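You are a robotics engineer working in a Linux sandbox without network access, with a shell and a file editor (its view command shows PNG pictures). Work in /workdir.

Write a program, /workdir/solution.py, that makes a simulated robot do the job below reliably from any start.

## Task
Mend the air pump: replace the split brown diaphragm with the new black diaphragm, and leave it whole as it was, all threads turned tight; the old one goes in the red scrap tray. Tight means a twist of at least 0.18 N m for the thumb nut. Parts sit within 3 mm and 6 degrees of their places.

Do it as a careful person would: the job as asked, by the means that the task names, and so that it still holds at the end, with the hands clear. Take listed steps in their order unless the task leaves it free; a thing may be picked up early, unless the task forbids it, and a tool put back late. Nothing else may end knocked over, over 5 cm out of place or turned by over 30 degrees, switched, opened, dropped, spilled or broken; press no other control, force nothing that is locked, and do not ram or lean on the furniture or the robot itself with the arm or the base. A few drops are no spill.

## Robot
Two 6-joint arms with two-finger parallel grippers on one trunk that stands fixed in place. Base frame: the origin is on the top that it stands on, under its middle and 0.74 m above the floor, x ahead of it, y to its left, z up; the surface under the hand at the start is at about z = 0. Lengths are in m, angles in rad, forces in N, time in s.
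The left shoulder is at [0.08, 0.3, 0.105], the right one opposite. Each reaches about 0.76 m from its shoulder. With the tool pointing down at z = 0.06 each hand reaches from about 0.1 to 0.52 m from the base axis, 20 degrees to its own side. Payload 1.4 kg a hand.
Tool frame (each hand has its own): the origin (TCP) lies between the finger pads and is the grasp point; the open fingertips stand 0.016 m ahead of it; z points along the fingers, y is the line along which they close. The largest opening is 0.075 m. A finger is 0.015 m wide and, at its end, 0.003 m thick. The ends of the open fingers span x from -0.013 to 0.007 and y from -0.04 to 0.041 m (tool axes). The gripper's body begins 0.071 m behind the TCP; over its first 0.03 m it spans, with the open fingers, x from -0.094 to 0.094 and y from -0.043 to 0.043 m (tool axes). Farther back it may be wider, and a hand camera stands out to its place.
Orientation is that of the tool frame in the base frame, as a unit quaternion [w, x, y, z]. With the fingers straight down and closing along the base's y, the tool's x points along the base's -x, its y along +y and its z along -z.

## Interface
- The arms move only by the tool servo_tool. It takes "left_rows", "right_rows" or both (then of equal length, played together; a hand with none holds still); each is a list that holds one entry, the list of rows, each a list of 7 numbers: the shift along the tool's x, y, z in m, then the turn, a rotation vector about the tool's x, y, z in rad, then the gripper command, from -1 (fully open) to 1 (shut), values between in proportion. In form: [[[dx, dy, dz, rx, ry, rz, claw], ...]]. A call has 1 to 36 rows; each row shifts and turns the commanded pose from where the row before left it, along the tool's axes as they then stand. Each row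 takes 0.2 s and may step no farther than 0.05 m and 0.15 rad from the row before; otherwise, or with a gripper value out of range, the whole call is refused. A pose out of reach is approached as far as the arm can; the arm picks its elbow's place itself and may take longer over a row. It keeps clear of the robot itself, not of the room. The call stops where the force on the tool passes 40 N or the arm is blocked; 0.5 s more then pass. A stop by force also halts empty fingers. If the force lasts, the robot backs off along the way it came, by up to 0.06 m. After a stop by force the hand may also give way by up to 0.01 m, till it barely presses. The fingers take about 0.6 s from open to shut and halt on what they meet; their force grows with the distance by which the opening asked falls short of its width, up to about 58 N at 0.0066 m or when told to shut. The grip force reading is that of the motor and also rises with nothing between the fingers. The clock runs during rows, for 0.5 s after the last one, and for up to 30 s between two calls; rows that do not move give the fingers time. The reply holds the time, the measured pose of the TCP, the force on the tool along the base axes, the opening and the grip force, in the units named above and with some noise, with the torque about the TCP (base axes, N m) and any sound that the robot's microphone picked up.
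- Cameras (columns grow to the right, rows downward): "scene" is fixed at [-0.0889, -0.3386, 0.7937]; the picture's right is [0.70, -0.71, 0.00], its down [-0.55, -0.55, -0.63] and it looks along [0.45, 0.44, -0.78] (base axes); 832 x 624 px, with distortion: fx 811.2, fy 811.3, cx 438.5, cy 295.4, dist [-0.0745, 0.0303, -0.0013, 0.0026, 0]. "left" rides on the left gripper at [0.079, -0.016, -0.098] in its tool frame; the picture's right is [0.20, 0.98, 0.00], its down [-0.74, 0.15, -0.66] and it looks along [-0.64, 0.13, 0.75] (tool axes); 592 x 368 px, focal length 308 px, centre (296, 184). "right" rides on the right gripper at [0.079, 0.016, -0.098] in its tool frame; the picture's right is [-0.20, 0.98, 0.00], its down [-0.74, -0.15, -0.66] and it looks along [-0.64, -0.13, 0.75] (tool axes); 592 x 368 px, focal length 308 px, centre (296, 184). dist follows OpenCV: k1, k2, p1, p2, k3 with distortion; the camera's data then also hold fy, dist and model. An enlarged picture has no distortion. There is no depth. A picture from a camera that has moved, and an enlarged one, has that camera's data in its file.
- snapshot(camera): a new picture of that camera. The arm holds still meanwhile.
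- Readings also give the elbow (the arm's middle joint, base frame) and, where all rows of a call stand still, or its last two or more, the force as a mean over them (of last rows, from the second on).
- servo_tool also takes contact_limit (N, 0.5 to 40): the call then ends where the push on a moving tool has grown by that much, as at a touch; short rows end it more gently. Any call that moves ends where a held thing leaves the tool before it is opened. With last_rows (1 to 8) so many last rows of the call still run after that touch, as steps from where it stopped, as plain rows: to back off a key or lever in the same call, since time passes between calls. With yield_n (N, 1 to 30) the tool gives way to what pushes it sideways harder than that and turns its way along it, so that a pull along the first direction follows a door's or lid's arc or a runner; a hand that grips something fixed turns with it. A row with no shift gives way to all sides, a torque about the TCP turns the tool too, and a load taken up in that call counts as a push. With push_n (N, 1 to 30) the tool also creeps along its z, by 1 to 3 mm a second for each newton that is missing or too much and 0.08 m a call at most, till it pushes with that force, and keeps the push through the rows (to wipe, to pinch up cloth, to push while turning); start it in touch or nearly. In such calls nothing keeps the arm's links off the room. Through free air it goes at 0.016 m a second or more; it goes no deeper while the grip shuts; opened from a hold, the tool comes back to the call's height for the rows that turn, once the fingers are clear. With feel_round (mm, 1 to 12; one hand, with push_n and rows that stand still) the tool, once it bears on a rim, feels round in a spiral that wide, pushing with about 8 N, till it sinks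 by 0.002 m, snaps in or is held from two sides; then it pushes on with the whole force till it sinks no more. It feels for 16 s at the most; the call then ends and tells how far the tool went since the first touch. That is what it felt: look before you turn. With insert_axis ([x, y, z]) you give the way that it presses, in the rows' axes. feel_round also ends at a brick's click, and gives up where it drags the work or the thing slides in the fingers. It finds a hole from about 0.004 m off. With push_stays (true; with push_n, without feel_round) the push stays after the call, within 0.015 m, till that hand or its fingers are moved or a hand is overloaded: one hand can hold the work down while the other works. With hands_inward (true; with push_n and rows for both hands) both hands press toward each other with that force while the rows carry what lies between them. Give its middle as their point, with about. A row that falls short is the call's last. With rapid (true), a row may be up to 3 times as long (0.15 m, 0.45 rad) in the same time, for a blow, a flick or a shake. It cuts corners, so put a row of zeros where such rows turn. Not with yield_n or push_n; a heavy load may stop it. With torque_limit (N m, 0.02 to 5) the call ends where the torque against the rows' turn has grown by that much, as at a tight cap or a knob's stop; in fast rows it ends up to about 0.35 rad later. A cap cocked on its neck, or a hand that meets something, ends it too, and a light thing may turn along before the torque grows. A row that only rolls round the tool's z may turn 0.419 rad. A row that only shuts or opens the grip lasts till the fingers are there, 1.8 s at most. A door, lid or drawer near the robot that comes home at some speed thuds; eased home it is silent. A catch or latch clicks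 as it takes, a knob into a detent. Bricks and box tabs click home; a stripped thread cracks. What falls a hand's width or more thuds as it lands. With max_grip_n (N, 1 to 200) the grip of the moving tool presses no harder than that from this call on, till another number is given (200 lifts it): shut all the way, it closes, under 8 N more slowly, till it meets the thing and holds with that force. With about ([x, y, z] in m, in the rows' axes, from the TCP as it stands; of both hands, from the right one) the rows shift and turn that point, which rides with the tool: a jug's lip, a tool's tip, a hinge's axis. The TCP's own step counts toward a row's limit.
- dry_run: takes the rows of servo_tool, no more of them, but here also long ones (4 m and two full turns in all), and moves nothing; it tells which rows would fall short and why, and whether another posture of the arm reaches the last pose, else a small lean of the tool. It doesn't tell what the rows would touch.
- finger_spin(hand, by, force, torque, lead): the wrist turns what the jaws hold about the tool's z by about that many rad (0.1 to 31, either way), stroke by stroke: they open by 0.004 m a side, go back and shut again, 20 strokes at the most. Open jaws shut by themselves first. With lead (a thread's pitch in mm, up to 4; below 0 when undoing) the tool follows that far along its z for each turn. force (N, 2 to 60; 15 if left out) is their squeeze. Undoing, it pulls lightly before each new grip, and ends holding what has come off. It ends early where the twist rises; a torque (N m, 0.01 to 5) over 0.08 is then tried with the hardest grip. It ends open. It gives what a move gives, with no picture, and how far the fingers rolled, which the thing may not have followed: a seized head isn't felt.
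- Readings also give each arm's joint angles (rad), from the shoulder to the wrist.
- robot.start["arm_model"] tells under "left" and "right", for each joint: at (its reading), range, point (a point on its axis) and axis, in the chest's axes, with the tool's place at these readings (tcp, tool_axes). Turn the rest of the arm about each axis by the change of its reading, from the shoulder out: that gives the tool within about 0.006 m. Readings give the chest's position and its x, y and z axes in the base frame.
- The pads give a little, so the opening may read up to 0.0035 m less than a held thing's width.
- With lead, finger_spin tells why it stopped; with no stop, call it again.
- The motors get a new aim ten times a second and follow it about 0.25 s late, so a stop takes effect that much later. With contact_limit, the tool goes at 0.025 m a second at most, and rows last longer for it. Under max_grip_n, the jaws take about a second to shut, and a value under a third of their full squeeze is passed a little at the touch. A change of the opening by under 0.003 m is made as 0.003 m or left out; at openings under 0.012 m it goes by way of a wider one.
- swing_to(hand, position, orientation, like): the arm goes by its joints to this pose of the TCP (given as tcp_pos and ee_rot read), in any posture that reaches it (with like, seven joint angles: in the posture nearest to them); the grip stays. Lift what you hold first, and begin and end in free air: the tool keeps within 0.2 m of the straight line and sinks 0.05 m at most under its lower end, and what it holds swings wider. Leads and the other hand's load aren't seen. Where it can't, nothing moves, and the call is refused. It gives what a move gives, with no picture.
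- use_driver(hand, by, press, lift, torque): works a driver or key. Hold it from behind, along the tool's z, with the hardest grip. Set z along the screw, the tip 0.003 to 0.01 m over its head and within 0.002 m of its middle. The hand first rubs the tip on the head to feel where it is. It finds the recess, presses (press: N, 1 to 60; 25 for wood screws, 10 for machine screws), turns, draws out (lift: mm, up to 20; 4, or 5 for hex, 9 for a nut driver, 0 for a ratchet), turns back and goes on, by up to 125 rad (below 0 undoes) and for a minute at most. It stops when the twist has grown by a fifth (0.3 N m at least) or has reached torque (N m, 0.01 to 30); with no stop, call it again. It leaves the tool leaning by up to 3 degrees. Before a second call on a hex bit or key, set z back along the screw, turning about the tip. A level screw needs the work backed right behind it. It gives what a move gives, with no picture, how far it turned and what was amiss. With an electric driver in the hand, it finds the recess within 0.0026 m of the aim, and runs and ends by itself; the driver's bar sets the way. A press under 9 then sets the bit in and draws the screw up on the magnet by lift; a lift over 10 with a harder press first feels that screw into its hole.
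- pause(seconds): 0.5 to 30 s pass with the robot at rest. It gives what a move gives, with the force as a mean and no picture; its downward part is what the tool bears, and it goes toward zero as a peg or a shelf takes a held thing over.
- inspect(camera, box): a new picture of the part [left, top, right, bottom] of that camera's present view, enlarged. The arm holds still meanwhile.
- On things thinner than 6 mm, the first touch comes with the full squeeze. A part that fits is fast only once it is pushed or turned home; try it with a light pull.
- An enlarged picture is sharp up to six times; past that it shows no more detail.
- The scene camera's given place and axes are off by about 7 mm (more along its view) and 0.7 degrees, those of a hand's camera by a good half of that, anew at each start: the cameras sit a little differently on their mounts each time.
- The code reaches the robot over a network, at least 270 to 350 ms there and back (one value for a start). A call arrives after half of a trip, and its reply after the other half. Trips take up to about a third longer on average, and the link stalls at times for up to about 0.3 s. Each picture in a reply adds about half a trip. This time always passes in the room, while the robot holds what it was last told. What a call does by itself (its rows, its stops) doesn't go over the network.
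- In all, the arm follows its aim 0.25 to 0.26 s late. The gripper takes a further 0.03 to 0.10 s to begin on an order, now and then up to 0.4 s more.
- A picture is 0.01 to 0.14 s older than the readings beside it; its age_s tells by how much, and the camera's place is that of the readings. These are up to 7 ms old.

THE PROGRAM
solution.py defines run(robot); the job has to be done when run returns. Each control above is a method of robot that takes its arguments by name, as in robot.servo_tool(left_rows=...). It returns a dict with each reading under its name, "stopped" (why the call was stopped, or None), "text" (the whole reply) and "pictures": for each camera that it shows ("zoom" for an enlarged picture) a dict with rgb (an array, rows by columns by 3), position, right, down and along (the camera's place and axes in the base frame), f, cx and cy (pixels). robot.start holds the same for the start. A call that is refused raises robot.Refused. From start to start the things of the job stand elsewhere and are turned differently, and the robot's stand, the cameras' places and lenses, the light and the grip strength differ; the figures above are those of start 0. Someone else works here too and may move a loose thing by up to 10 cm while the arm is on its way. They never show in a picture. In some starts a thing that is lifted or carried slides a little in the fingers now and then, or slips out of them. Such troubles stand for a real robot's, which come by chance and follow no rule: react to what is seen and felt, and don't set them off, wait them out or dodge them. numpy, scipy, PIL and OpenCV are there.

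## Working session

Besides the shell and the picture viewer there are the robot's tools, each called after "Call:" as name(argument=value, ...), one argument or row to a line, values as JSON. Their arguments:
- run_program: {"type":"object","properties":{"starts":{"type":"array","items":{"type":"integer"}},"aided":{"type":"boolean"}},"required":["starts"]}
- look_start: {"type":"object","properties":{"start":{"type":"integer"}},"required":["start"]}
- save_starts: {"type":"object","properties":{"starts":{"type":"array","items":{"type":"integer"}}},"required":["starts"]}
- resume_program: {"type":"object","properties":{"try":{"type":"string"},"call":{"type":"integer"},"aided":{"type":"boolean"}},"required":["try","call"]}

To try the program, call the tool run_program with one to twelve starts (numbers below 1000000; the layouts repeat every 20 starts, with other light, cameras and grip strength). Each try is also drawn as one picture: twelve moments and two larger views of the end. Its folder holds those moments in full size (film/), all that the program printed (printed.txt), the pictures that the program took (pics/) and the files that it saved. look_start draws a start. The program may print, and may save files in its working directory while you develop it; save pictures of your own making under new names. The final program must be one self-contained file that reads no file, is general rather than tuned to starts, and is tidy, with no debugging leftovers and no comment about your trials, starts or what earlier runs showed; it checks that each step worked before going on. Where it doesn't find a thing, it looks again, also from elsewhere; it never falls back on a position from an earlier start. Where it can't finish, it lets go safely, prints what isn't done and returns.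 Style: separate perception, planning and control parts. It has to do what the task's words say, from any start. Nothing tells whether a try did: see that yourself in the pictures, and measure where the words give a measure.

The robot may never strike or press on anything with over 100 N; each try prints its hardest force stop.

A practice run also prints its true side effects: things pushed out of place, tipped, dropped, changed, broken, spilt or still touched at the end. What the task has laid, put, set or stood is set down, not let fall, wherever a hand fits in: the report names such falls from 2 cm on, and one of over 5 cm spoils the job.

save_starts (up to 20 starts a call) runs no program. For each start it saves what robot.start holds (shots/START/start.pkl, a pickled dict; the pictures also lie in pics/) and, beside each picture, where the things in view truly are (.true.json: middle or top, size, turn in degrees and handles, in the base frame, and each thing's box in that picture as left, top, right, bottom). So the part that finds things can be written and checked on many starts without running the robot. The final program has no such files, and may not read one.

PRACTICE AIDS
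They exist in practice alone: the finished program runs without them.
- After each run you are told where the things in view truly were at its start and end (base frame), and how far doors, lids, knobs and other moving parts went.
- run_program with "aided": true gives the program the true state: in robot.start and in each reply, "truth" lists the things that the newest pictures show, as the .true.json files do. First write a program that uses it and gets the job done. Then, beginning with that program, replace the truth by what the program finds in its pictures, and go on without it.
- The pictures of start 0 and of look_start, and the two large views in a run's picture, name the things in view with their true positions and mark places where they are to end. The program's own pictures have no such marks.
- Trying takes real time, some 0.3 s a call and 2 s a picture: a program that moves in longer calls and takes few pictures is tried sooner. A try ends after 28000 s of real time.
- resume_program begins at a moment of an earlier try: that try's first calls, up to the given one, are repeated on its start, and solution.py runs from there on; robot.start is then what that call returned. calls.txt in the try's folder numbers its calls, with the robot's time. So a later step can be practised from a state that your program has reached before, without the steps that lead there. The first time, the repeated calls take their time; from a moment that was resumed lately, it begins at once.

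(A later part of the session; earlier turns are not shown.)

```bash
cd /workdir; cat src/50_hand.py src/55_station.py
```

```text
# ======================================================================================
# Control: one hand
# ======================================================================================

class Hand(Arm):
    """Moves one hand by true poses, and looks with its camera."""

    def __init__(self, robot, side):
        super().__init__(side, robot.start)
        self.robot, self.reply = robot, robot.start
        self.claw, self.aim, self.heard = -1.0, None, ""
        self.given_mount, self.looks = inv(self.read) @ View(robot.start["pictures"][side]).given, 1
        self.mount, self.mounted, self.calibrated, self.grey = self.given_mount, False, False, np.float32([4.9, 0, 0])
        self.load, self.grasp, self.first_grasp, self.partner = None, None, None, None

    def reading(self, name):
        return np.array(self.reply[f"{self.side}_{name}"])

    @property
    def read(self):
        w, x, y, z = self.reading("ee_rot")
        return frame(Rotation.from_quat([x, y, z, w]).as_matrix(), self.reading("tcp_pos"))

    @property
    def pose(self):
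        return self.error.true(self.read)

    @property
    def gap(self):
        return float(self.reading("finger_gap"))

    @property
    def empty(self):
        return gripper(self.side, int(self.gap / MM))

    @property
    def body(self):
        return Solid(self.empty.shapes + placed(self.load.shapes, self.grasp)) if self.load else self.empty

    def mask(self, view, margin):
        """The pixels of this hand's view that the two grippers cover."""
        other = placed(self.partner.empty.shapes, self.partner.pose)
        return finger_mask(view, self.gap, margin) | view.mask(clouds(other))

    def picture(self):
        """A picture that is posed by the arm's model."""
        view = View(self.robot.snapshot(camera=self.side)["pictures"][self.side])
        self.looks += 1
        scatter = difference(self.given_mount, inv(self.read) @ view.given)
        self.given_mount = nudged(self.given_mount, np.clip(scatter, -0.002, 0.002) / min(self.looks, 20))
        read = view.given @ inv(self.given_mount)
        view.pose, view.mount, view.gap = self.error.true(read) @ self.mount, self.mount, self.gap
        doubt = self.error.doubt(read) + np.diag([1.5 * MM] * 3 + [0.008] * 3) ** 2
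        view.doubt = carried(doubt, view.eye - view.tool[:3, 3])
        view.covered = self.mask(view, 3)
        return view

    def learn(self, view):
        doubt = carried(view.doubt, view.tool[:3, 3] - view.eye)
        self.error.learn(view.given @ inv(self.given_mount), view.tool, doubt)
        self.base = self.error.base()

    def measure_mount(self):
        """Finds how the camera truly sits from pictures of the fingers; returns whether they showed well enough."""
        views = []
        for gap in (20 * MM, 45 * MM, OPEN):
            self.open(gap)
            views.append(self.picture())
        mount, support = fit_mount(views, self.given_mount)
        self.mounted = support > 0.4
        self.mount = mount if self.mounted else self.mount
        return self.mounted

    def look(self, board):
        """A picture whose pose is taken from the grid where that shows; the arm's model learns from it."""
        view = self.picture()
        if register(view, board) and self.aim is None:
            self.learn(view)
        self.grey = view.balance(board, self.grey)
        if self.load:
            self.load.pose = view.tool @ self.grasp
        return view

    def close_up(self, view, points):
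        """An enlarged picture of what lies round these points, posed like the view just taken."""
        uv = view.project(points)
        half = np.clip(0.65 * (np.ptp(uv, axis=0) / view.size).max(), 0.12, 0.5) * view.size
        middle = np.clip((uv.min(0) + uv.max(0)) / 2, half, view.size - half)
        box = [int(value) for value in np.r_[middle - half, middle + half]]
        zoom = View(self.robot.inspect(camera=self.side, box=box)["pictures"]["zoom"])
        zoom.pose, zoom.grey = view.pose @ inv(view.given) @ zoom.given, view.grey
        zoom.mount = inv(view.tool) @ zoom.pose
        zoom.covered = self.mask(zoom, int(2 * zoom.f / view.f))
        return zoom

    def rows(self, reads, start=None, limits=(0.045, 0.14)):
        """Rows through poses as they read."""
        rows, here = [], self.read if start is None else start
        for read in reads:
            for pose in between(here, read, *limits):
                step = inv(here) @ pose
                rows.append([float(value) for value in (*step[:3, 3], *rotvec(step[:3, :3]), self.claw)])
                here = pose
        return rows

    def rows_along(self, legs, start=None):
        """Rows through legs of true poses, with a halt between the legs."""
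        here, rows = self.read if start is None else start, []
        for leg in legs:
            reads = [self.error.read(pose) for pose in leg]
            rows += self.still(bool(rows)) + self.rows(reads, here)
            here = reads[-1]
        return rows

    def way_to(self, tool):
        """Long rows, for a dry run, that swing over a pose and come down to it."""
        swing = self.swing(self.pose, raised(tool, 0.05))
        poses = [swing[int(k)] for k in np.linspace(0, len(swing) - 1, 9)[1:]] + between(swing[-1], tool, 0.02, 1)
        return self.rows([self.error.read(pose) for pose in poses], limits=(1, 3))

    def is_barred_from(self, tool):
        """Asks the robot whether it would keep the hand from a pose, so as to stay clear of its own body."""
        return "robot's body" in self.robot.dry_run(**{f"{self.side}_rows": [self.way_to(tool)]})["text"]

    def still(self, count=1):
        return [[0.0] * 6 + [float(self.claw)]] * count

    def send(self, rows, **options):
        """Plays rows; returns why they were stopped, if they were."""
        for first in range(0, len(rows), 36):
            self.reply = self.robot.servo_tool(**{f"{self.side}_rows": [rows[first:first + 36]]}, **options)
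            for sound in re.findall(r"heard:.*\b(pop|snap)\b", self.reply["text"]):
                self.heard = self.partner.heard = sound
            if self.load and (self.gap < 6 * MM or "left the tool" in (self.reply["stopped"] or "")):
                raise Lost(self.load, f"has slipped out of the {self.side} hand")
            if self.reply["stopped"]:
                return self.reply["stopped"]
        return None

    def follow(self, legs, tolerance=5 * MM):
        """Goes along legs of poses, corrects what is left beyond the tolerance and makes sure of being there."""
        target = legs[-1][-1]
        for _ in range(4):
            stopped = self.send(self.rows_along(legs))
            off = difference(self.pose, target)
            left = max(norm(off[:3]), 0.05 * norm(off[3:]))
            blocked = stopped or left > 0.06 or left > 0.025 and norm(self.reading("ft_force")) > 10
            if blocked or left < tolerance:
                break
            legs = [between(self.pose, target, 0.01, 0.1)]
        if blocked or left > tolerance + 3 * MM:
            self.mishaps.append(target)
            raise Trouble(f"the {self.side} hand does not get to its place ({stopped or 'it falls short'})")

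    def move(self, target, tolerance=5 * MM, step=0.012):
        self.follow([between(self.pose, target, step, 0.1)], tolerance)

    def sink(self, depth, step=4 * MM):
        """Goes straight down, whether or not something stops the hand on the way."""
        self.send(self.rows_along([between(self.pose, raised(self.pose, -depth), step, 0.1)]))

    def turn(self, pivot, angle, rise=0.0, **options):
        """Turns about the vertical through a point in one quick stroke; returns why that was stopped, if it was."""
        start, shares = self.pose, np.linspace(0, 1, int(abs(angle) / (17 * DEG)) + 2)[1:]
        reads = [self.error.read(raised(about(pivot, UP * angle * share) @ start, rise * share)) for share in shares]
        return self.send(self.rows(reads, limits=(0.1, 0.4)), rapid=True, **options)

    def exert(self, force=ZERO, point=ZERO, at=None):
        """Loads the joints so that the tool, held where it is or at a read pose, exerts this force at a point."""
        aim = self.kinematics.loaded(self.read if at is None else at, force, point)
        start, self.aim = self.read if self.aim is None else self.aim, aim
        return self.send(self.rows([aim], start, (8 * MM, 0.05)) + self.still(2))

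    def relax(self):
        if self.aim is not None:
            self.exert()
            self.aim = None

    def open(self, gap):
        self.claw, self.load = 1 - 2 * min(gap, OPEN) / OPEN, None
        self.send(self.still())
        if self.gap > gap + 6 * MM:
            self.open(OPEN)
            raise Trouble(f"something is between the fingers of the {self.side} hand")

    def shut(self, force):
        self.claw = 1.0
        self.send(self.still(), max_grip_n=force)


# ======================================================================================
# Control: getting the hands about, and keeping track of the things
# ======================================================================================

class Station:
    """The two hands at the bench."""

    def __init__(self, robot):
        self.robot, self.bench, self.current, self.recent = robot, Bench(), None, []
        self.hands = left, right = Hand(robot, "left"), Hand(robot, "right")
        left.partner, right.partner = right, left

    def lying(self, *left_out):
        return self.bench.loose(*left_out, *(hand.load for hand in self.hands))

    def obstacles(self, *left_out):
        held = [hand.load for hand in self.hands if hand.load]
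        return [] if self.bench.board is None else surroundings(self.bench, self.hands, *left_out, *held)

    def travel(self, hand, goal, tolerance=8 * MM):
        obstacles = self.obstacles() + [Solid(placed(hand.partner.body.shapes, hand.partner.pose), 0.015)]
        legs = route(hand, hand.body, hand.pose, goal, obstacles)
        if legs is None:
            hand.mishaps.append(goal)
            raise Trouble(f"there is no clear way for the {hand.side} hand")
        hand.follow(legs, tolerance)

    def is_resting(self, hand):
        return norm(difference(hand.pose, rest_pose(hand, self.bench.board))[:3]) < 0.04

    def rest(self, hand):
        if not self.is_resting(hand):
            self.travel(hand, rest_pose(hand, self.bench.board), 0.02)

    def rest_both(self):
        for hand in sorted(self.hands, key=lambda hand: hand is not self.current):
            self.rest(hand)

    def use(self, hand):
        """Gives a hand the bench to itself."""
        if hand is self.current and not self.is_resting(hand.partner):
            self.rest(hand)
        self.rest(hand.partner)
        self.current = hand

    def nearest_hand(self, point):
        return min(self.hands,
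                   key=lambda hand: norm(hand.base - point) - 0.1 * (hand is self.current) + 0.3 * bool(hand.load))

    def calibrate(self, hand):
        """Learns how the hand's camera sits and where the board lies before it."""
        bench = self.bench
        self.use(hand)
        for tool in survey_poses(hand):
            self.travel(hand, tool, 0.02)
            if not hand.mounted and not hand.measure_mount():
                continue
            view = hand.picture()
            expected, board = view.tool, find_board(view)
            if board is not None:
                if bench.board is None:
                    off = difference(view.tool, expected)
                    bench.board = flat(*off[:2]) @ about(view.tool[:3, 3], UP * off[5] / 2) @ board
                view.pose = bench.board @ inv(board) @ view.pose
                hand.learn(view)
                hand.grey, hand.calibrated = view.balance(bench.board, hand.grey), True
                return self.recent.append(view)
        raise Trouble(f"the {hand.side} hand's camera does not make out the board")

    def views(self, hand, points=None):
        """A picture, and a close-up of the points if there are any."""
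        view = hand.look(self.bench.board)
        return [view] if points is None else [view, hand.close_up(view, points)]

    def hover(self, point, back=0.03):
        """Takes a hand to one vantage on a point after the other, and yields it there."""
        hand = self.nearest_hand(point)
        self.use(hand)
        for tool in vantages(hand, hand.body, point, self.bench.board, self.obstacles(), back):
            self.travel(hand, tool)
            yield hand

    def lookouts(self, part):
        """Views from ever more places, beginning where a part was last seen."""
        near = (self.current.pose if part.pose is None else part.pose)[:3, 3] * [1, 1, 0]
        spots = [apply(self.bench.board, [x, y, 0]) for x in (-0.27, -0.09, 0.09, 0.27) for y in (-0.16, 0.04)]
        for spot in [near] * (part.pose is not None) + sorted(spots, key=lambda spot: norm(spot - near)):
            for hand in self.hover(spot):
                self.recent += self.views(hand)
                yield self.recent[-1]

    def examine(self, part, point):
        """Looks at a point from two sides, and places the part if it shows there."""
        bench, close_ups = self.bench, []
        ring = point + Cylinder.spokes(HEADINGS[::3]) * (np.abs(part.kind.footprint).max() + 0.025)
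        for hand in self.hover(point, 0.03 if part.period else 0.08):
            view, close_up = self.views(hand, ring)
            self.recent.append(view)
            close_ups.append(close_up)
        sighting = close_ups and (search(close_ups, part, bench) or search(close_ups[::-1], part, bench))
        if sighting:
            part.place(sighting.pose)
            if part.seat is not None and not bench.pump.lost and is_on_pins(part, inv(bench.pump.pose) @ part.pose):
                part.sits, part.astray = inv(bench.pump.pose) @ part.pose, False

    def find(self, part):
        """Follows up whatever looks like a lost part; the poorer leads wait till the whole bench has been seen."""
        lookouts, pending, tried, seen = self.lookouts(part), [], [], 0
        while part.lost:
            pending += [(score - 0.2 * sum(norm(point - other) < 0.03 for other in tried), point)
                        for view in self.recent[seen:] for score, point in leads(view, part, self.bench)]
            pending = [(score, point) for score, point in pending if not tried or norm(point - tried[-1]) > 0.03]
            seen, (score, point) = len(self.recent), max(pending, key=lambda lead: lead[0], default=(0, None))
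            if score > 0.55 and len(tried) < 10 or next(lookouts, None) is None:
                if point is None or len(tried) > 16:
                    raise Trouble(f"the {part.name} cannot be found")
                tried.append(point)
                self.examine(part, point)
                if part.lost and score > 0.7:
                    self.current.mishaps.append(self.current.pose)

    def forget(self, part):
        """Gives up what is known of a part's place, and the pictures from before."""
        for hand in self.hands:
            if hand.load is part:
                hand.load = None
        part.pose, part.sits, part.lost, self.recent = self.bench.pose_of(part), None, True, []
        part.astray = part.seat is not None

    def confirm(self, views, part):
        """Measures a loose part, or the pump, which should be where it was last seen."""
        sighting = sight_again(views, part, self.bench)
        if sighting is None:
            raise Lost(part)
        if norm(sighting.pose[:3, 3] - part.pose[:3, 3]) > 0.012:
            raise Lost(part, "has moved")
        part.place(sighting.pose)

    def measure(self, views, part):
        """Measures a part where it lies, or where it sits on the pump."""
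        bench = self.bench
        if part.sits is None:
            return self.confirm(views, part)
        self.confirm(views, bench.pump)
        sighting = sight_seated(views, part, bench)
        if sighting is None:
            raise Lost(part)
        part.sits = inv(bench.pump.pose) @ sighting.pose

    def glance(self, hand, part):
        """Measures a part from where the hand is, unless it lies mostly hidden from there."""
        views = self.views(hand)
        if part.sits is not None or Likeness(views, part, self.bench)(part.pose)[1].max() > 0.35:
            self.measure(views, part)

    def views_of(self, part):
        """Takes a hand over a part, and returns what it sees there from two sides."""
        views = [self.views(hand)[0] for hand in self.hover(self.bench.pose_of(part)[:3, 3])]
        if not views:
            raise Trouble(f"the {part.name} is out of the hands' sight")
        return views
```

```bash
cd /workdir; cat src/47_two.py src/42_clear.py src/40_kin.py
```

```text
# ======================================================================================
# Planning: turning a nut, and holding the pump down while the other hand pulls
# ======================================================================================

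@dataclass
class Strokes:
    """A grasp on a nut, and the headings between which the hand can turn it."""
    cost: float
    arm: Arm
    grasp: np.ndarray
    low: float
    high: float

    def tool(self, pose, heading):
        return flat(*pose[:3, 3], heading) @ inv(self.grasp)

    def heading(self, tool):
        middle = (self.low + self.high) / 2
        return middle + wrap(yaw_of(tool @ self.grasp) - middle)


def plan_strokes(arms, nut, bench, obstacles, current):
    seat, plans = bench.pump.pose @ nut.seat, []
    for arm, lean in product(arms, np.array([0, 4, 8, 12, 17, 22]) * DEG):
        body, grasp = gripper(arm.side, int((nut.kind.width + PLAY) / MM)), grasp_of(nut.kind.pinch, lean)

        def serves(heading):
            tool = flat(*seat[:3, 3], heading) @ inv(grasp)
            return min(arm.room(tool), arm.room(raised(tool, 0.025))) > 0 and headroom(body, tool, obstacles) > -1 * MM

        headings = arm.azimuth(seat[:3, 3]) + np.arange(-100, 101, 10) * DEG
        run = max((list(run) for good, run in groupby(headings, serves) if good), key=len, default=[])
        if len(run) > 8:
            cost = lean / (10 * DEG) + (21 - len(run)) / 4 + 0.4 * (arm is not current)
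            plans.append(Strokes(cost, arm, grasp, run[0], run[-1]))
    if not plans:
        raise Trouble(f"no hand can turn the {nut.name}")
    return min(plans, key=lambda plan: plan.cost)


PRESS_SPOTS = (12, 0, 22), (12, -13, 22), (12, 13, 22), (37, 0, 34), (-33, -18, 22), (-33, 18, 22)
PUMP_WEIGHT = 5.0


@dataclass
class Hold:
    """Shut fingertips on the chassis at a spot, given in the pump's frame."""
    arm: Arm
    spot: np.ndarray
    tool: np.ndarray

    @property
    def cost(self):
        return self.press_for(16) / 4 + np.arccos(-self.tool[2, 2]) / (30 * DEG)

    @cached_property
    def solid(self):
        return Solid(placed(gripper(self.arm.side, 0).shapes, self.tool), 0.012)

    def press_for(self, pull):
        """The force that keeps the chassis from tipping over any of its edges under a pull at the boss."""
        edges = np.array([(1, 0, 78), (-1, 0, 78), (0, 1, 28), (0, -1, 28)])
        boss, spot = (edges[:, 2] - edges[:, :2] @ xy for xy in ((-12, 0), self.spot[:2] / MM))
        return ((pull * boss - PUMP_WEIGHT * edges[:, 2]) / spot).max()


def holds(arm, pump, obstacles):
    body, tips = gripper(arm.side, 0), np.array([(x, y, 16) for x in (-4.5, 5.5) for y in (-3, 3)]) * MM
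    for spot, turn, lean, roll in product(np.array(PRESS_SPOTS) * MM, range(-60, 61, 20), (30, 42, 54, 66),
                                          (-105, -70, -35, 0, 35, 70, 105)):
        point = apply(pump, spot)
        R = pointing_down(ZERO, arm.azimuth(point) + turn * DEG, lean * DEG)[:3, :3] @ rot(UP * roll * DEG)
        corners = tips @ R.T
        tool = frame(R, point - np.r_[corners[:, :2].mean(0), corners[:, 2].min()])
        if apply(tool, body.points)[:, 2].min() > 0.02 and min(arm.room(tool), arm.room(raised(tool, 0.05))) > 0.05:
            if headroom(body, raised(tool, 4 * MM), obstacles) > 2.5 * MM:
                yield Hold(arm, spot, tool)


def pulls(arm, bench, obstacles):
    """The grasps on the old diaphragm; those with which it cannot go straight to the tray cost more."""
    part, tray = bench.old, tray_goal(bench, bench.old)
    body = gripper(arm.side, int((part.kind.width + PLAY) / MM))
    for lean in 0, 10, -10, 20, -20, 30:
        grasp = grasp_of(part.kind.pinch, lean * DEG)
        detour = choose(arm, part, grasp, tray, bench.board, obstacles) is None
        for spun in spins(part, bench.pose_of(part)):
            tool = spun @ inv(grasp)
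            if min(arm.room(tool), arm.room(raised(tool, 0.05))) > 0.03 and headroom(body, tool, obstacles) > 0:
                yield Transfer(awkwardness(arm, tool, bench.board) + 1.5 * detour, arm, grasp, Reach(0, spun, tool))


def plan_pulls(arms, bench):
    """Pairs of a hold on the chassis and a grasp on the old diaphragm that leave each other room, the best first."""
    part, pairs, ranked = bench.old, [], []
    for puller, holder in (arms, arms[::-1]):
        grasps = list(pulls(puller, bench, surroundings(bench, arms, part)))
        if grasps:
            pairs += product(holds(holder, bench.pump.pose, surroundings(bench, arms)), grasps)
    for hold, pull in sorted(pairs, key=lambda pair: pair[0].cost + pair[1].cost):
        cost, body = hold.cost + pull.cost, gripper(pull.arm.side, int((part.kind.width + PLAY) / MM))
        while ranked and ranked[0][0] < cost:
            yield ranked.pop(0)[1:]
        if norm(apply(hold.tool, (-0.03, 0, -0.09)) - apply(pull.pick.tool, (-0.03, 0, -0.09))) > 0.11:
            room = AMPLE
            for dz in (0, 0.02, 0.04):
                room = min(room, headroom(body, raised(pull.pick.tool, dz), [hold.solid])) if room > 4 * MM else room
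            if room > 4 * MM:
                insort(ranked, (cost + max(0, 0.014 - room) / (4 * MM), hold, pull), key=lambda entry: entry[0])
    yield from (entry[1:] for entry in ranked)


# ======================================================================================
# Planning: keeping clear
# ======================================================================================

AMPLE = 0.03
CRUISE = 0.095
LEANS = {1: 50 * DEG, -1: 35 * DEG}  # how far the hand can lean, onto its camera or onto its back, just over a top


class Hull(Wire):
    """The convex solid through some rectangles (x0, x1, y0, y1, z), in millimetres."""

    def __init__(self, *rectangles):
        rings = MM * np.array([[(x0, y0, z), (x1, y0, z), (x1, y1, z), (x0, y1, z)]
                               for x0, x1, y0, y1, z in rectangles])
        corners = rings.reshape(-1, 3)
        super().__init__([*zip(corners, corners[4:]), *zip(corners, np.roll(rings, 1, 1).reshape(-1, 3))])
        planes = np.unique(ConvexHull(corners).equations.round(9), axis=0)
        self.normals, self.offsets = planes[:, :3], -planes[:, 3]


class Solid:
    """Convex shapes with points on their edges."""

    def __init__(self, shapes, step=6 * MM):
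        self.shapes = [shape for shape in shapes if shape.normals is not None]
        self.points = edge_points(self.shapes, step)
        self.low, self.high = self.points.min(0) - AMPLE, self.points.max(0) + AMPLE

    def distances(self, points):
        near, result = ((points > self.low) & (points < self.high)).all(1), np.full(len(points), np.inf)
        if near.any():
            result[near] = np.min([(points[near] @ shape.normals.T - shape.offsets).max(1) for shape in self.shapes], 0)
        return result


@cache
def gripper(side, gap_mm):
    """The hand's shapes, of which the first is its camera."""
    half, camera = gap_mm / 2, -16 if side == "left" else 16
    shapes = [Hull(*((8, x, camera - 14, camera + 14, z) for x, z in ((79, -83), (94, -100), (79, -118))))]
    sections = (-4.5, 5.5, 3, 16), (-29, 6, 7.5, -12), (-91, 6, 19, -48), (-91, 7, 26, -71)
    for sign in (-1, 1):
        tip, knee, heel, root = ((back, front, sign * half, sign * (half + thickness), z)
                                 for back, front, thickness, z in sections)
        shapes += [Hull(tip, knee), Hull(knee, heel, root)]
    width = max(43, half + 26)
    return Solid(shapes + [Box((-94, -width, -101), (8, width, -71)), Box((-82, -38, -215), (-6, 38, -101))])


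def headroom(body, tool, obstacles):
    """The room round a hand's body, beyond a margin that grows away from the fingertips."""
    def margins(points):
        return 0.05 * norm(points - UP * FINGERTIP, axis=1)

    points, margin = apply(tool, body.points), margins(body.points)
    room = min(AMPLE, (points[:, 2] - margin).min())
    for obstacle in obstacles:
        if (obstacle.low < points.max(0)).all() and (obstacle.high > points.min(0)).all():
            theirs = apply(inv(tool), obstacle.points)
            room = min(room, (obstacle.distances(points) - margin).min())
            room = min(room, (body.distances(theirs) - margins(theirs)).min())
    return room


def surroundings(bench, arms, *left_out):
    """The board, the leaflet that leans back behind it and all that lies there, the robot's feet and the things."""
    lying = [apply(inv(bench.board) @ part.pose, edge_points(part.shapes)) for part in bench.loose(bench.pump)]
    foot = np.clip(max((points @ [0, 1, -0.72]).max() for points in lying + [ZERO]) / MM, 160, 190)
    leaflet = Hull((-300, 300, foot, 400, 0), (-300, 300, foot + 190, 400, 265))
    feet = [placed([Box((-42, -110, 0), (42, 110, 50)), Cylinder(0, 59, 0, 170)], flat(*arm.base)) for arm in arms]
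    return ([Solid(placed([shape], bench.board), 0.1) for shape in (*BOARD, leaflet)]
            + [Solid(shapes, 0.02) for shapes in feet + [[Cylinder(0, 62, 0, 150)]]]
            + [Solid(shapes) for shapes in bench.things(*left_out)])


def lifted(arm, body, tool, height):
    """The pose raised till the body is above a height, off the arm's foot, and leaned as far as that needs."""
    radial, axis = rot(UP * arm.azimuth(tool[:3, 3])).T[:2] * [[1], [-1]]
    tool = flat(*radial * max(0, 0.22 - radial @ (apply(tool, WRIST) - arm.base))) @ tool
    righting = np.cross(UP, tool[:3, 2])
    for share, lean in product(np.linspace(0, 1, 1 + int(3 * norm(righting))), np.arange(0, 60, 3) * DEG):
        pose = nudged(nudged(tool, np.r_[ZERO, righting * share]), np.r_[ZERO, axis * lean])
        pose = raised(pose, max(0, height - apply(pose, body.points)[:, 2].min()))
        if arm.room(pose) > 0:
            return pose
    return None


def route(arm, body, start, goal, obstacles):
    """The legs of a clear way, if any, each a list of poses: straight on if it is short, else up, across and down."""
    tight = min(5 * MM, headroom(body, start, obstacles), headroom(body, goal, obstacles)) - 2 * MM
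    twist, direct = difference(start, goal), between(start, goal, 0.015, 0.1)
    if norm(twist[:3]) < 0.07 and norm(twist[3:]) < 0.6:
        if all(headroom(body, pose, obstacles) > tight and arm.room(pose) > -0.04 for pose in direct):
            return [direct]
    for height in CRUISE + np.arange(5) * 0.02:
        a, b = (lifted(arm, body, pose, height) for pose in (start, goal))
        if a is not None and b is not None:
            legs = between(start, a, 0.02, 0.12), arm.swing(a, b), between(b, goal, 0.02, 0.12)
            if all(headroom(body, pose, obstacles) > tight for leg in legs for pose in leg):
                return legs
    return None

# ======================================================================================
# Planning: the arm's kinematics and how far its true pose lies from its readings
# ======================================================================================

WRIST = np.array([-0.044, 0, -0.1])  # a point on the axis about which the hand rolls, in the tool's frame


class Kinematics:
    """A yaw joint, three parallel pitch joints, and a wrist whose last two axes meet."""
    MARGINS = np.array([0.05, 0.05, 0.10, 0.10, 0.10, 0.06])
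    STIFFNESS = np.array([80.0, 80, 80, 10, 10, 10])

    def __init__(self, model, chest):
        self.used = [i for i, axis in enumerate(model["axis"]) if any(axis)]
        self.at = np.array(model["at"])[self.used]
        self.axes = np.array([unit(model["axis"][i]) for i in self.used]) @ chest[:3, :3].T
        self.points = apply(chest, np.array(model["point"])[self.used])
        self.low, self.high = np.array(model["range"])[self.used].T
        u, _, vt = np.linalg.svd(np.array(model["tool_axes"]).T)
        self.tool = chest @ frame(u @ vt, model["tcp"])
        a, p = self.axes, self.points
        self.wrist = p[5] + a[5] * ((p[4] - p[5]) @ a[5])
        self.wrist_in_tool = apply(inv(self.tool), self.wrist)
        self.base = p[0]

    def chain(self, q):
        """Joint axes, points on them and the tool's pose."""
        T, axes, points = np.eye(4), [], []
        for axis, point, angle in zip(self.axes, self.points, q - self.at):
            axes.append(T[:3, :3] @ axis)
            points.append(apply(T, point))
            T = T @ about(point, axis * angle)
        return np.array(axes), np.array(points), T @ self.tool

    def forward(self, q):
        return self.chain(q)[2]

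    def inverse(self, T):
        """Joint angles with the elbow up, and the least room that a joint has left (below 0: out of reach)."""
        a, p = self.axes, self.points
        normal, d = a[1], np.zeros(6)
        d[0] = angle_about(a[0], self.wrist - p[0], apply(T, self.wrist_in_tool) - p[0])
        T = about(p[0], -a[0] * d[0]) @ T
        turn = T[:3, :3] @ self.tool[:3, :3].T
        roll_axis = turn @ a[5]
        d[4] = ((np.arcsin(np.clip(roll_axis @ normal, -1, 1)) - np.arcsin(a[5] @ normal))
                * np.sign(np.cross(a[4], a[5]) @ normal))
        pitch = angle_about(normal, rot(a[4] * d[4]) @ a[5], roll_axis)
        d[5] = rotvec(rot(-a[4] * d[4]) @ rot(-normal * pitch) @ turn) @ a[5]
        reach = apply(T, self.wrist_in_tool) + rot(normal * pitch) @ (p[3] - self.wrist) - p[1]
        upper, fore = p[2] - p[1], p[3] - p[2]
        cosine = (reach @ reach - upper @ upper - fore @ fore) / (2 * norm(upper) * norm(fore))
        bent = angle_about(normal, upper, fore)
        d[2] = np.sign(bent) * np.arccos(np.clip(cosine, -1, 1)) - bent
        d[1] = angle_about(normal, upper + rot(normal * d[2]) @ fore, reach)
        d[3] = pitch - d[1] - d[2]
        q = self.at + d
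        q[5] = wrap(q[5])
        room = (np.minimum(q - self.low, self.high - q) - self.MARGINS).min()
        return q, min(room, 3 * (0.97 - cosine))

    def loaded(self, T, force, point):
        """The aim at which the soft joints, with the tool held at T, exert a force at a point."""
        q = self.inverse(T)[0]
        axes, points, _ = self.chain(q)
        return self.forward(q + np.cross(axes, apply(T, point) - points) @ force / self.STIFFNESS)


class PoseError:
    """Learns, from looks at the grid, the twist between the tool's read pose and its true one.

    A Kalman filter over joint offsets, joint sag and small offsets at the base and at the tool;
    what the last look leaves unexplained is applied near the pose where it was taken.
    """
    MEAN = np.r_[0, -0.007, 0.01, 0.015, 0, 0, -0.02, -0.035, -0.05, np.zeros(12)]
    SPREAD = np.r_[[0.025] * 6, [0.02] * 3, [0.016] * 2, 0.003, [0.007] * 2, 0.03, [0.001] * 3, [0.006] * 3]
    SCATTER = np.r_[[0.6 * MM] * 3, [0.003] * 3]
    CENTRE = np.array([0.3, 0, 0])

    def __init__(self, kinematics):
        self.kinematics = kinematics
        self.state, self.covariance = self.MEAN.copy(), np.diag(self.SPREAD ** 2)
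        self.last = None

    def terms(self, read):
        axes, points, _ = self.kinematics.chain(self.kinematics.inverse(read)[0])
        tcp, R = read[:3, 3], read[:3, :3]
        joints = np.r_[np.cross(axes, tcp - points).T, axes.T]
        levers = np.cross(axes, apply(read, WRIST) - points)[:, 2]
        return np.c_[joints, (joints * levers)[:, 1:4], lever_to(tcp - self.CENTRE), np.kron(np.eye(2), R)]

    def base(self):
        """Where the arm's foot seems to stand, to judge by the wrist's true place near it."""
        near = pointing_down(self.kinematics.base + [0.14, 0, 0], 0)
        return (self.kinematics.base + apply(self.true(near), WRIST) - apply(near, WRIST)) * [1, 1, 0]

    def twist(self, read):
        twist = self.terms(read) @ self.state
        if self.last is not None:
            apart = difference(self.last[0], read)
            twist += self.last[1] * np.exp(-(norm(apart[:3]) / 0.12) ** 2 - (norm(apart[3:]) / 0.9) ** 2)
        return twist

    def true(self, read):
        return nudged(read, self.twist(read))

    def read(self, true):
        read = true
        for _ in range(2):
            read = nudged(true, -self.twist(read))
        return read

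    def doubt(self, read):
        A = self.terms(read)
        return A @ self.covariance @ A.T + np.diag(self.SCATTER ** 2)

    def learn(self, read, true, covariance):
        A, twist = self.terms(read), difference(read, true)
        gain = self.covariance @ A.T @ inv(self.doubt(read) + covariance)
        self.state = self.state + gain @ (twist - A @ self.state)
        self.covariance = self.covariance - gain @ A @ self.covariance
        self.last = read, twist - A @ self.state


class Arm:
    """One arm's model, in terms of the tool's true pose."""

    def __init__(self, side, start):
        self.side = side
        chest = frame(np.array(start["chest axes"]).T, start["chest position"])
        self.kinematics = Kinematics(start["arm_model"][side], chest)
        self.error = PoseError(self.kinematics)
        self.base, self.mount, self.mishaps = self.kinematics.base * [1, 1, 0], np.eye(4), []

    def azimuth(self, point):
        return np.arctan2(point[1] - self.base[1], point[0] - self.base[0])

    def room(self, pose):
        return self.kinematics.inverse(self.error.read(pose))[1]

    def swing(self, start, goal):
        """Poses from start to goal with the joints turning evenly."""
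        a, b = (self.kinematics.inverse(self.error.read(pose))[0] for pose in (start, goal))
        count = int(np.abs(b - a).max() / 0.1) + 1
        return [self.error.true(self.kinematics.forward(a + (b - a) * k / count)) for k in range(1, count)] + [goal]
```

```bash
cd /workdir; cat src/57_skills.py; cat tr.sh st.sh; cat dev/full.py
```

```text
# ======================================================================================
# Control: taking, setting down and fitting parts
# ======================================================================================

SLACK = 4 * MM  # how far above its place a part may be let go


class Handling(Station):

    def holder(self, part):
        return next((hand for hand in self.hands if hand.load is part), None)

    def approach(self, hand, part, tool):
        """Brings the open fingers round a part, from above and by sight, to about this pose."""
        bench, gap = self.bench, min(part.kind.width + PLAY, OPEN)
        anchor = bench.pose_of(part)

        def aim():
            pose = bench.pose_of(part)
            if part.period:
                return pose @ inv(anchor) @ tool
            return flat(*(apply(pose, part.kind.pinch) - apply(anchor, part.kind.pinch))) @ tool

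        if abs(hand.gap - gap) > 3 * MM:
            hand.open(gap)
        self.travel(hand, raised(tool, 0.05 if hand.room(raised(tool, 0.05)) > 0 else 0.03))
        for height, tolerance in ((0.022, 2 * MM), (0, 1.5 * MM)):
            self.glance(hand, part)
            hand.move(raised(aim(), height), tolerance)
        self.glance(hand, part)
        if norm(difference(hand.pose, aim())[:3]) > 1.5 * MM:
            hand.move(aim(), 1.5 * MM)

    def grip(self, hand, part, force):
        hand.shut(force)
        if not 0.3 * part.kind.width < hand.gap < 1.1 * part.kind.width + 2 * MM:
            raise Trouble(f"the fingers have not got hold of the {part.name}")

    def take(self, hand, part, pose):
        """From now on the gripped part, which is at this pose, goes with the hand."""
        hand.load, hand.grasp = part, inv(hand.pose) @ pose
        hand.grasp[1, 3] -= apply(hand.grasp, part.kind.pinch)[1]
        hand.first_grasp = hand.grasp
        part.pose, part.sits = pose, None

    def check_hold(self, hand, points=None):
        """Sees how the load sits in the fingers, and returns the views."""
        part = hand.load
        own = apply(hand.pose @ hand.grasp, edge_points(part.shapes))
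        views = self.views(hand, None if points is None else np.r_[own, points])
        tool = views[0].tool
        steady, slipped = (sight_held(views, part, tool, hand.first_grasp, hand.gap, slip) for slip in (False, True))
        if slipped.good and slipped.found > 1.25 * steady.found:
            hand.grasp = hand.first_grasp = inv(tool) @ slipped.pose @ hand.first_grasp
        elif steady.good:
            hand.grasp = inv(tool) @ steady.pose @ hand.first_grasp
        part.pose = tool @ hand.grasp
        return views

    def seize(self, part, plan):
        hand, bench = plan.arm, self.bench
        self.use(hand)
        spin = inv(bench.pose_of(part)) @ plan.pick.pose
        self.approach(hand, part, plan.pick.tool)
        self.grip(hand, part, part.kind.grip)
        hand.look(bench.board)
        self.take(hand, part, bench.pose_of(part) @ spin)
        return hand

    def pick(self, part, plan):
        rise, hand = pick_rise(part), self.seize(part, plan)
        hand.move(raised(hand.pose, rise), step=6 * MM)
        self.check_hold(hand)

    def peek(self, hand, tool, points):
        """Views of the points from beside a pose, if the load would hide them from there."""
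        if in_sight(hand, hand.body, tool, points) > 0.25:
            return None
        self.travel(hand, beside(hand, hand.body, tool, points, self.obstacles()))
        return self.views(hand, points)

    def set_down(self, hand, reach, rise):
        """Lowers the load till it stands, and lets go."""
        self.use(hand)
        part, above = hand.load, raised(reach.tool, rise)
        patch = apply(reach.pose, part.kind.footprint + 0.012 * np.sign(part.kind.footprint))
        if views := self.peek(hand, above, patch):
            self.check_place(part, views, patch)
        self.travel(hand, above)
        self.check_place(part, self.check_hold(hand), patch)
        tool = reach.pose @ inv(hand.grasp)
        if hand.room(tool) < -0.03 or headroom(hand.empty, raised(tool, SLACK), self.obstacles()) < -2 * MM:
            raise Trouble(f"the {part.name} has shifted in the fingers")
        hand.move(raised(tool, 6 * MM), 2 * MM)
        hand.sink(hand.pose[2, 3] - tool[2, 3] + 1.5 * MM)
        if part.period and not is_upright(reach.pose):
            self.slide_out(hand)
        elif 20 * DEG < tilt_of(reach.pose) < 70 * DEG:
            self.tip_upright(hand, reach.pose)
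        hand.open(part.kind.width + PLAY)
        part.place(reach.pose)
        part.astray = False
        hand.move(raised(hand.pose, 0.03))

    def slide_out(self, hand):
        """Presses a rolled part onto its edge, so that it rolls on in a light grip, and draws the fingers off it."""
        hand.shut(4)
        hand.sink(0.025, 2 * MM)
        hand.open(hand.gap + PLAY / 2)
        back = flat(*unit(hand.pose[:2, 2]) * -0.035, 4 * MM) @ hand.pose
        hand.send(hand.rows_along([between(hand.pose, back, 5 * MM, 0.1)]))

    def tip_upright(self, hand, pose):
        """Rolls a tilted part over the edge that it stands on, so that it swivels in a light grip."""
        part, start = hand.load, hand.pose
        points = apply(pose, edge_points(part.shapes, 1 * MM))
        edge, pinch = points[points[:, 2].argmin()], apply(pose, part.kind.pinch)
        turn = unit(np.cross(pose[:3, 2], UP)) * tilt_of(pose)
        shifts = [apply(about(edge, turn * share), pinch) - pinch - 3 * MM * UP for share in np.linspace(0, 0.9, 10)]
        hand.shut(4)
        hand.send(hand.rows_along([[flat(*shift) @ start for shift in shifts]]))

    def check_place(self, load, views, patch):
        """Makes sure that the tray is under a part that goes into it, and that any other place is still bare."""
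        if norm(patch.mean(0) - self.bench.tray.pose[:3, 3]) < 0.03:
            self.confirm(views, self.bench.tray)
        elif part := intruder(views[0], patch, self.bench, load):
            raise Lost(part, "has moved")

    def plan(self, part, goal_for, spares=(), anyhow=False):
        """How to take a part to a goal: by its usual grasp, else by the first of the spare ones that serves.

        To take it `anyhow` is to grip it as if it stood upright.
        """
        obstacles, model = self.obstacles(part), self.bench.stand_in(part) if anyhow else part
        plans = (plan for pinch in [part.kind.pinch] + [(x * MM, 0, z * MM) for x, z in spares]
                 for plan in plan_transfers(self.hands, model, pinch, goal_for, self.bench, obstacles, self.current))
        return next((plan for plan in islice(plans, 40) if not plan.arm.is_barred_from(plan.pick.tool)), None)

    def reach_for(self, hand, goal):
        best = partial(choose, hand, hand.load, hand.grasp, goal, self.bench.board, self.obstacles())
        return best() or best(SLACK)

    def park(self, part, onward=None):
        """Takes a part, if it is not yet held, and sets it down in a free place, as upright as may be."""
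        board, obstacles, stood = self.bench.board, self.obstacles(part), is_upright(self.bench.pose_of(part))
        relay = onward and relay_goal(self.bench, part, self.hands, onward, obstacles)
        goals = {hand: relay or parking_goal(self.bench, part, [hand]) for hand in self.hands}

        def goal_for(hand, grasp):
            if part.period:
                return rolling_goal(goals[hand], part, grasp)
            return righting_goal(goals[hand], part, hand, grasp, board, obstacles)

        if not self.holder(part):
            spares = part.kind.spares
            plan = self.plan(part, goal_for, spares) or self.plan(part, goal_for, spares, anyhow=True)
            if plan is None:
                raise Lost(part, "seems to lie where no hand can move it")
            self.pick(part, plan)
        hand = self.holder(part)
        goal = goal_for(hand, hand.grasp)
        reach = self.reach_for(hand, goal) or self.reach_for(hand, replace(goal, suits=None))
        if reach is None:
            raise Trouble(f"the {hand.side} hand has no place for the {part.name}")
        self.set_down(hand, reach, goal.rise)
        if stood and is_upright(reach.pose):
            self.confirm(self.views(hand), part)
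        else:
            self.forget(part)
            self.find(part)

    def fetch(self, part, goal_of):
        """Gets a part into a hand that can take it to a goal, by way of the other hand if need be."""
        for _ in range(12):
            hand, goal = self.holder(part), goal_of(self.bench, part)
            if hand:
                if reach := self.reach_for(hand, goal):
                    return hand, reach, goal.rise
                self.park(part, goal)
            elif not is_upright(self.bench.pose_of(part)):
                self.park(part)
            elif plan := self.plan(part, lambda hand, grasp: goal):
                self.pick(part, plan)
            else:
                self.park(part, goal)
        raise Trouble(f"no hand can bring the {part.name} to its place")

    def line_up(self, hand, part, reach):
        """Holds the load just over its pins, and measures both; returns its seat in the pump's frame."""
        self.use(hand)
        bench = self.bench
        seat, aside = inv(bench.pump.pose) @ reach.pose, None
        if part is bench.cover:
            chassis = apply(bench.pump.pose, edge_points(BLOCK, 0.02))
            aside = self.peek(hand, raised(reach.tool, part.kind.rise), chassis)
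        if aside:
            self.confirm(aside, bench.pump)
        for height in np.unique([max(part.kind.rise, part.kind.entry + 0.02), part.kind.entry + 0.012])[::-1]:
            tool = raised(bench.pump.pose @ seat, height) @ inv(hand.grasp)
            if height > part.kind.entry + 0.015:
                self.travel(hand, tool if hand.room(tool) > 0 else raised(reach.tool, part.kind.rise), 2 * MM)
            else:
                hand.move(tool, 1.5 * MM, 6 * MM)
            pins = apply(bench.pump.pose @ seat, part.kind.footprint + UP * part.kind.entry)
            views = self.check_hold(hand, pins)
            if not aside:
                self.confirm(views, bench.pump)
            if part.kind is NUT:
                part.seat = sight_stud(views, part, bench)
                seat[:2, 3] = part.seat[:2, 3]
        return seat

    def feel_height(self, hand, nut, goal):
        """Rests the nut on top of its stud, which tells what a picture cannot: how far it is from the camera."""
        aside = flat(*hand.pose[:2, 1] * 4.5 * MM) @ goal
        hand.move(raised(aside, nut.kind.entry + 5 * MM) @ inv(hand.grasp), 1.2 * MM)
        hand.sink((hand.pose @ hand.grasp)[2, 3] - goal[2, 3] - nut.kind.entry + 6 * MM, 1.5 * MM)
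        view = self.check_hold(hand)[0]
        ray, error = nut.pose[:3, 3] - view.eye, goal[2, 3] + nut.kind.entry - nut.pose[2, 3]
        if error > 3 * MM:
            raise Lost(self.bench.pump, "has no stud where the nut came down")
        nut.pose = flat(*ray / ray[2] * error) @ nut.pose
        hand.grasp = hand.first_grasp = inv(view.tool) @ nut.pose

    def engage(self, hand, part, reach):
        """Sets the load on its pins, trying again beside the spot till it is seen to sink onto them."""
        seat, entry, pressed, touched = self.line_up(hand, part, reach), part.kind.entry, 0.0, False
        if part.kind is NUT:
            self.feel_height(hand, part, self.bench.pump.pose @ seat)
            touched = True
        for _ in range(10):
            goal = self.bench.pump.pose @ seat
            off = difference(goal, part.pose)
            if off[2] < entry - 2 * MM and norm(off[:2]) < 2.5 * MM:
                return goal
            astray = norm(off[:2]) + abs(off[5]) * part.kind.footprint[:, 0].max() * 0.5 * bool(part.period)
            over = off[2] < entry + 5 * MM
            depth = entry - 4.5 * MM if over and (astray < 2 * MM or touched) else entry + 2.5 * MM
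            top = max(entry + 5 * MM, off[2]) + pressed
            legs = [] if over and astray < 0.6 * MM and not touched else [[raised(goal, top) @ inv(hand.grasp)]]
            last = legs[0][0] if legs else hand.pose
            legs.append(between(last, raised(last, depth + pressed - (top if legs else off[2])), 1.2 * MM, 0.1))
            hand.send(hand.rows_along(legs))
            touched = depth < entry
            if touched and off[2] < entry + 1 * MM:
                self.check_hold(hand)
            else:
                hand.look(self.bench.board)
            pressed = max(0.0, part.pose[2, 3] - goal[2, 3] - depth) if touched else 0.0
        hand.move(raised(hand.pose, 0.015))
        raise Trouble(f"the {part.name} does not go onto its pins")

    def let_go(self, hand, part):
        """Leaves the load on the pump."""
        hand.open(part.kind.width + PLAY)
        part.sits, part.astray = part.seat, False
        hand.move(raised(hand.pose, 0.03))
        self.measure(self.views(hand, apply(self.bench.pose_of(part), edge_points(part.shapes))), part)
        if not is_seated(part):
            raise Trouble(f"the {part.name} does not sit in its place")
#!/bin/bash
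# tr.sh run-prefix [from-call [to-call]] : trace without servo lines unless V=1
d=$(ls -d /workdir/runs/${1}* | tail -1); echo $d
awk -v a=${2:-0} -v b=${3:-99999} '($1+0>=a && $1+0<=b) || $1!~/^[0-9]/' $d/trace.txt | { if [ -z "$V" ]; then grep -v '^ *[0-9]* *> '; else cat; fi; } | { if [ -z "$L" ]; then grep -v '^ *[0-9]* *look [lr][a-z]*  '; else cat; fi; } | sed 's/\([^ ]\)  */\1 /g; s/\[ /[/g; s/ \]/]/g' | cut -c1-${W:-170}
#!/bin/bash
# st.sh RUN : trouble summary of all starts in a run (S=1: with steps)
for d in /workdir/runs/${1}*; do echo "## $(basename $d) $(grep -c '=== STEP' $d/trace.txt) steps"; 
awk -v S=$S '/=== STEP/{st=$0; sub(/ \|.*/,"",st); sub(/=== STEP /,"#",st); if(S)print st} /!!!|CRASH|=== END|Error|Refused/{ s=st; sub(/^ *[0-9]+ +/,"",s); if(/=== END/||S)print; else print $0" <"s">" }' $d/trace.txt | sed 's/  */ /g; s/!!! Trouble: //; s/ the / /g' | cut -c1-${W:-150} | head -${N:-14}; done
def run(robot): main(robot)
```

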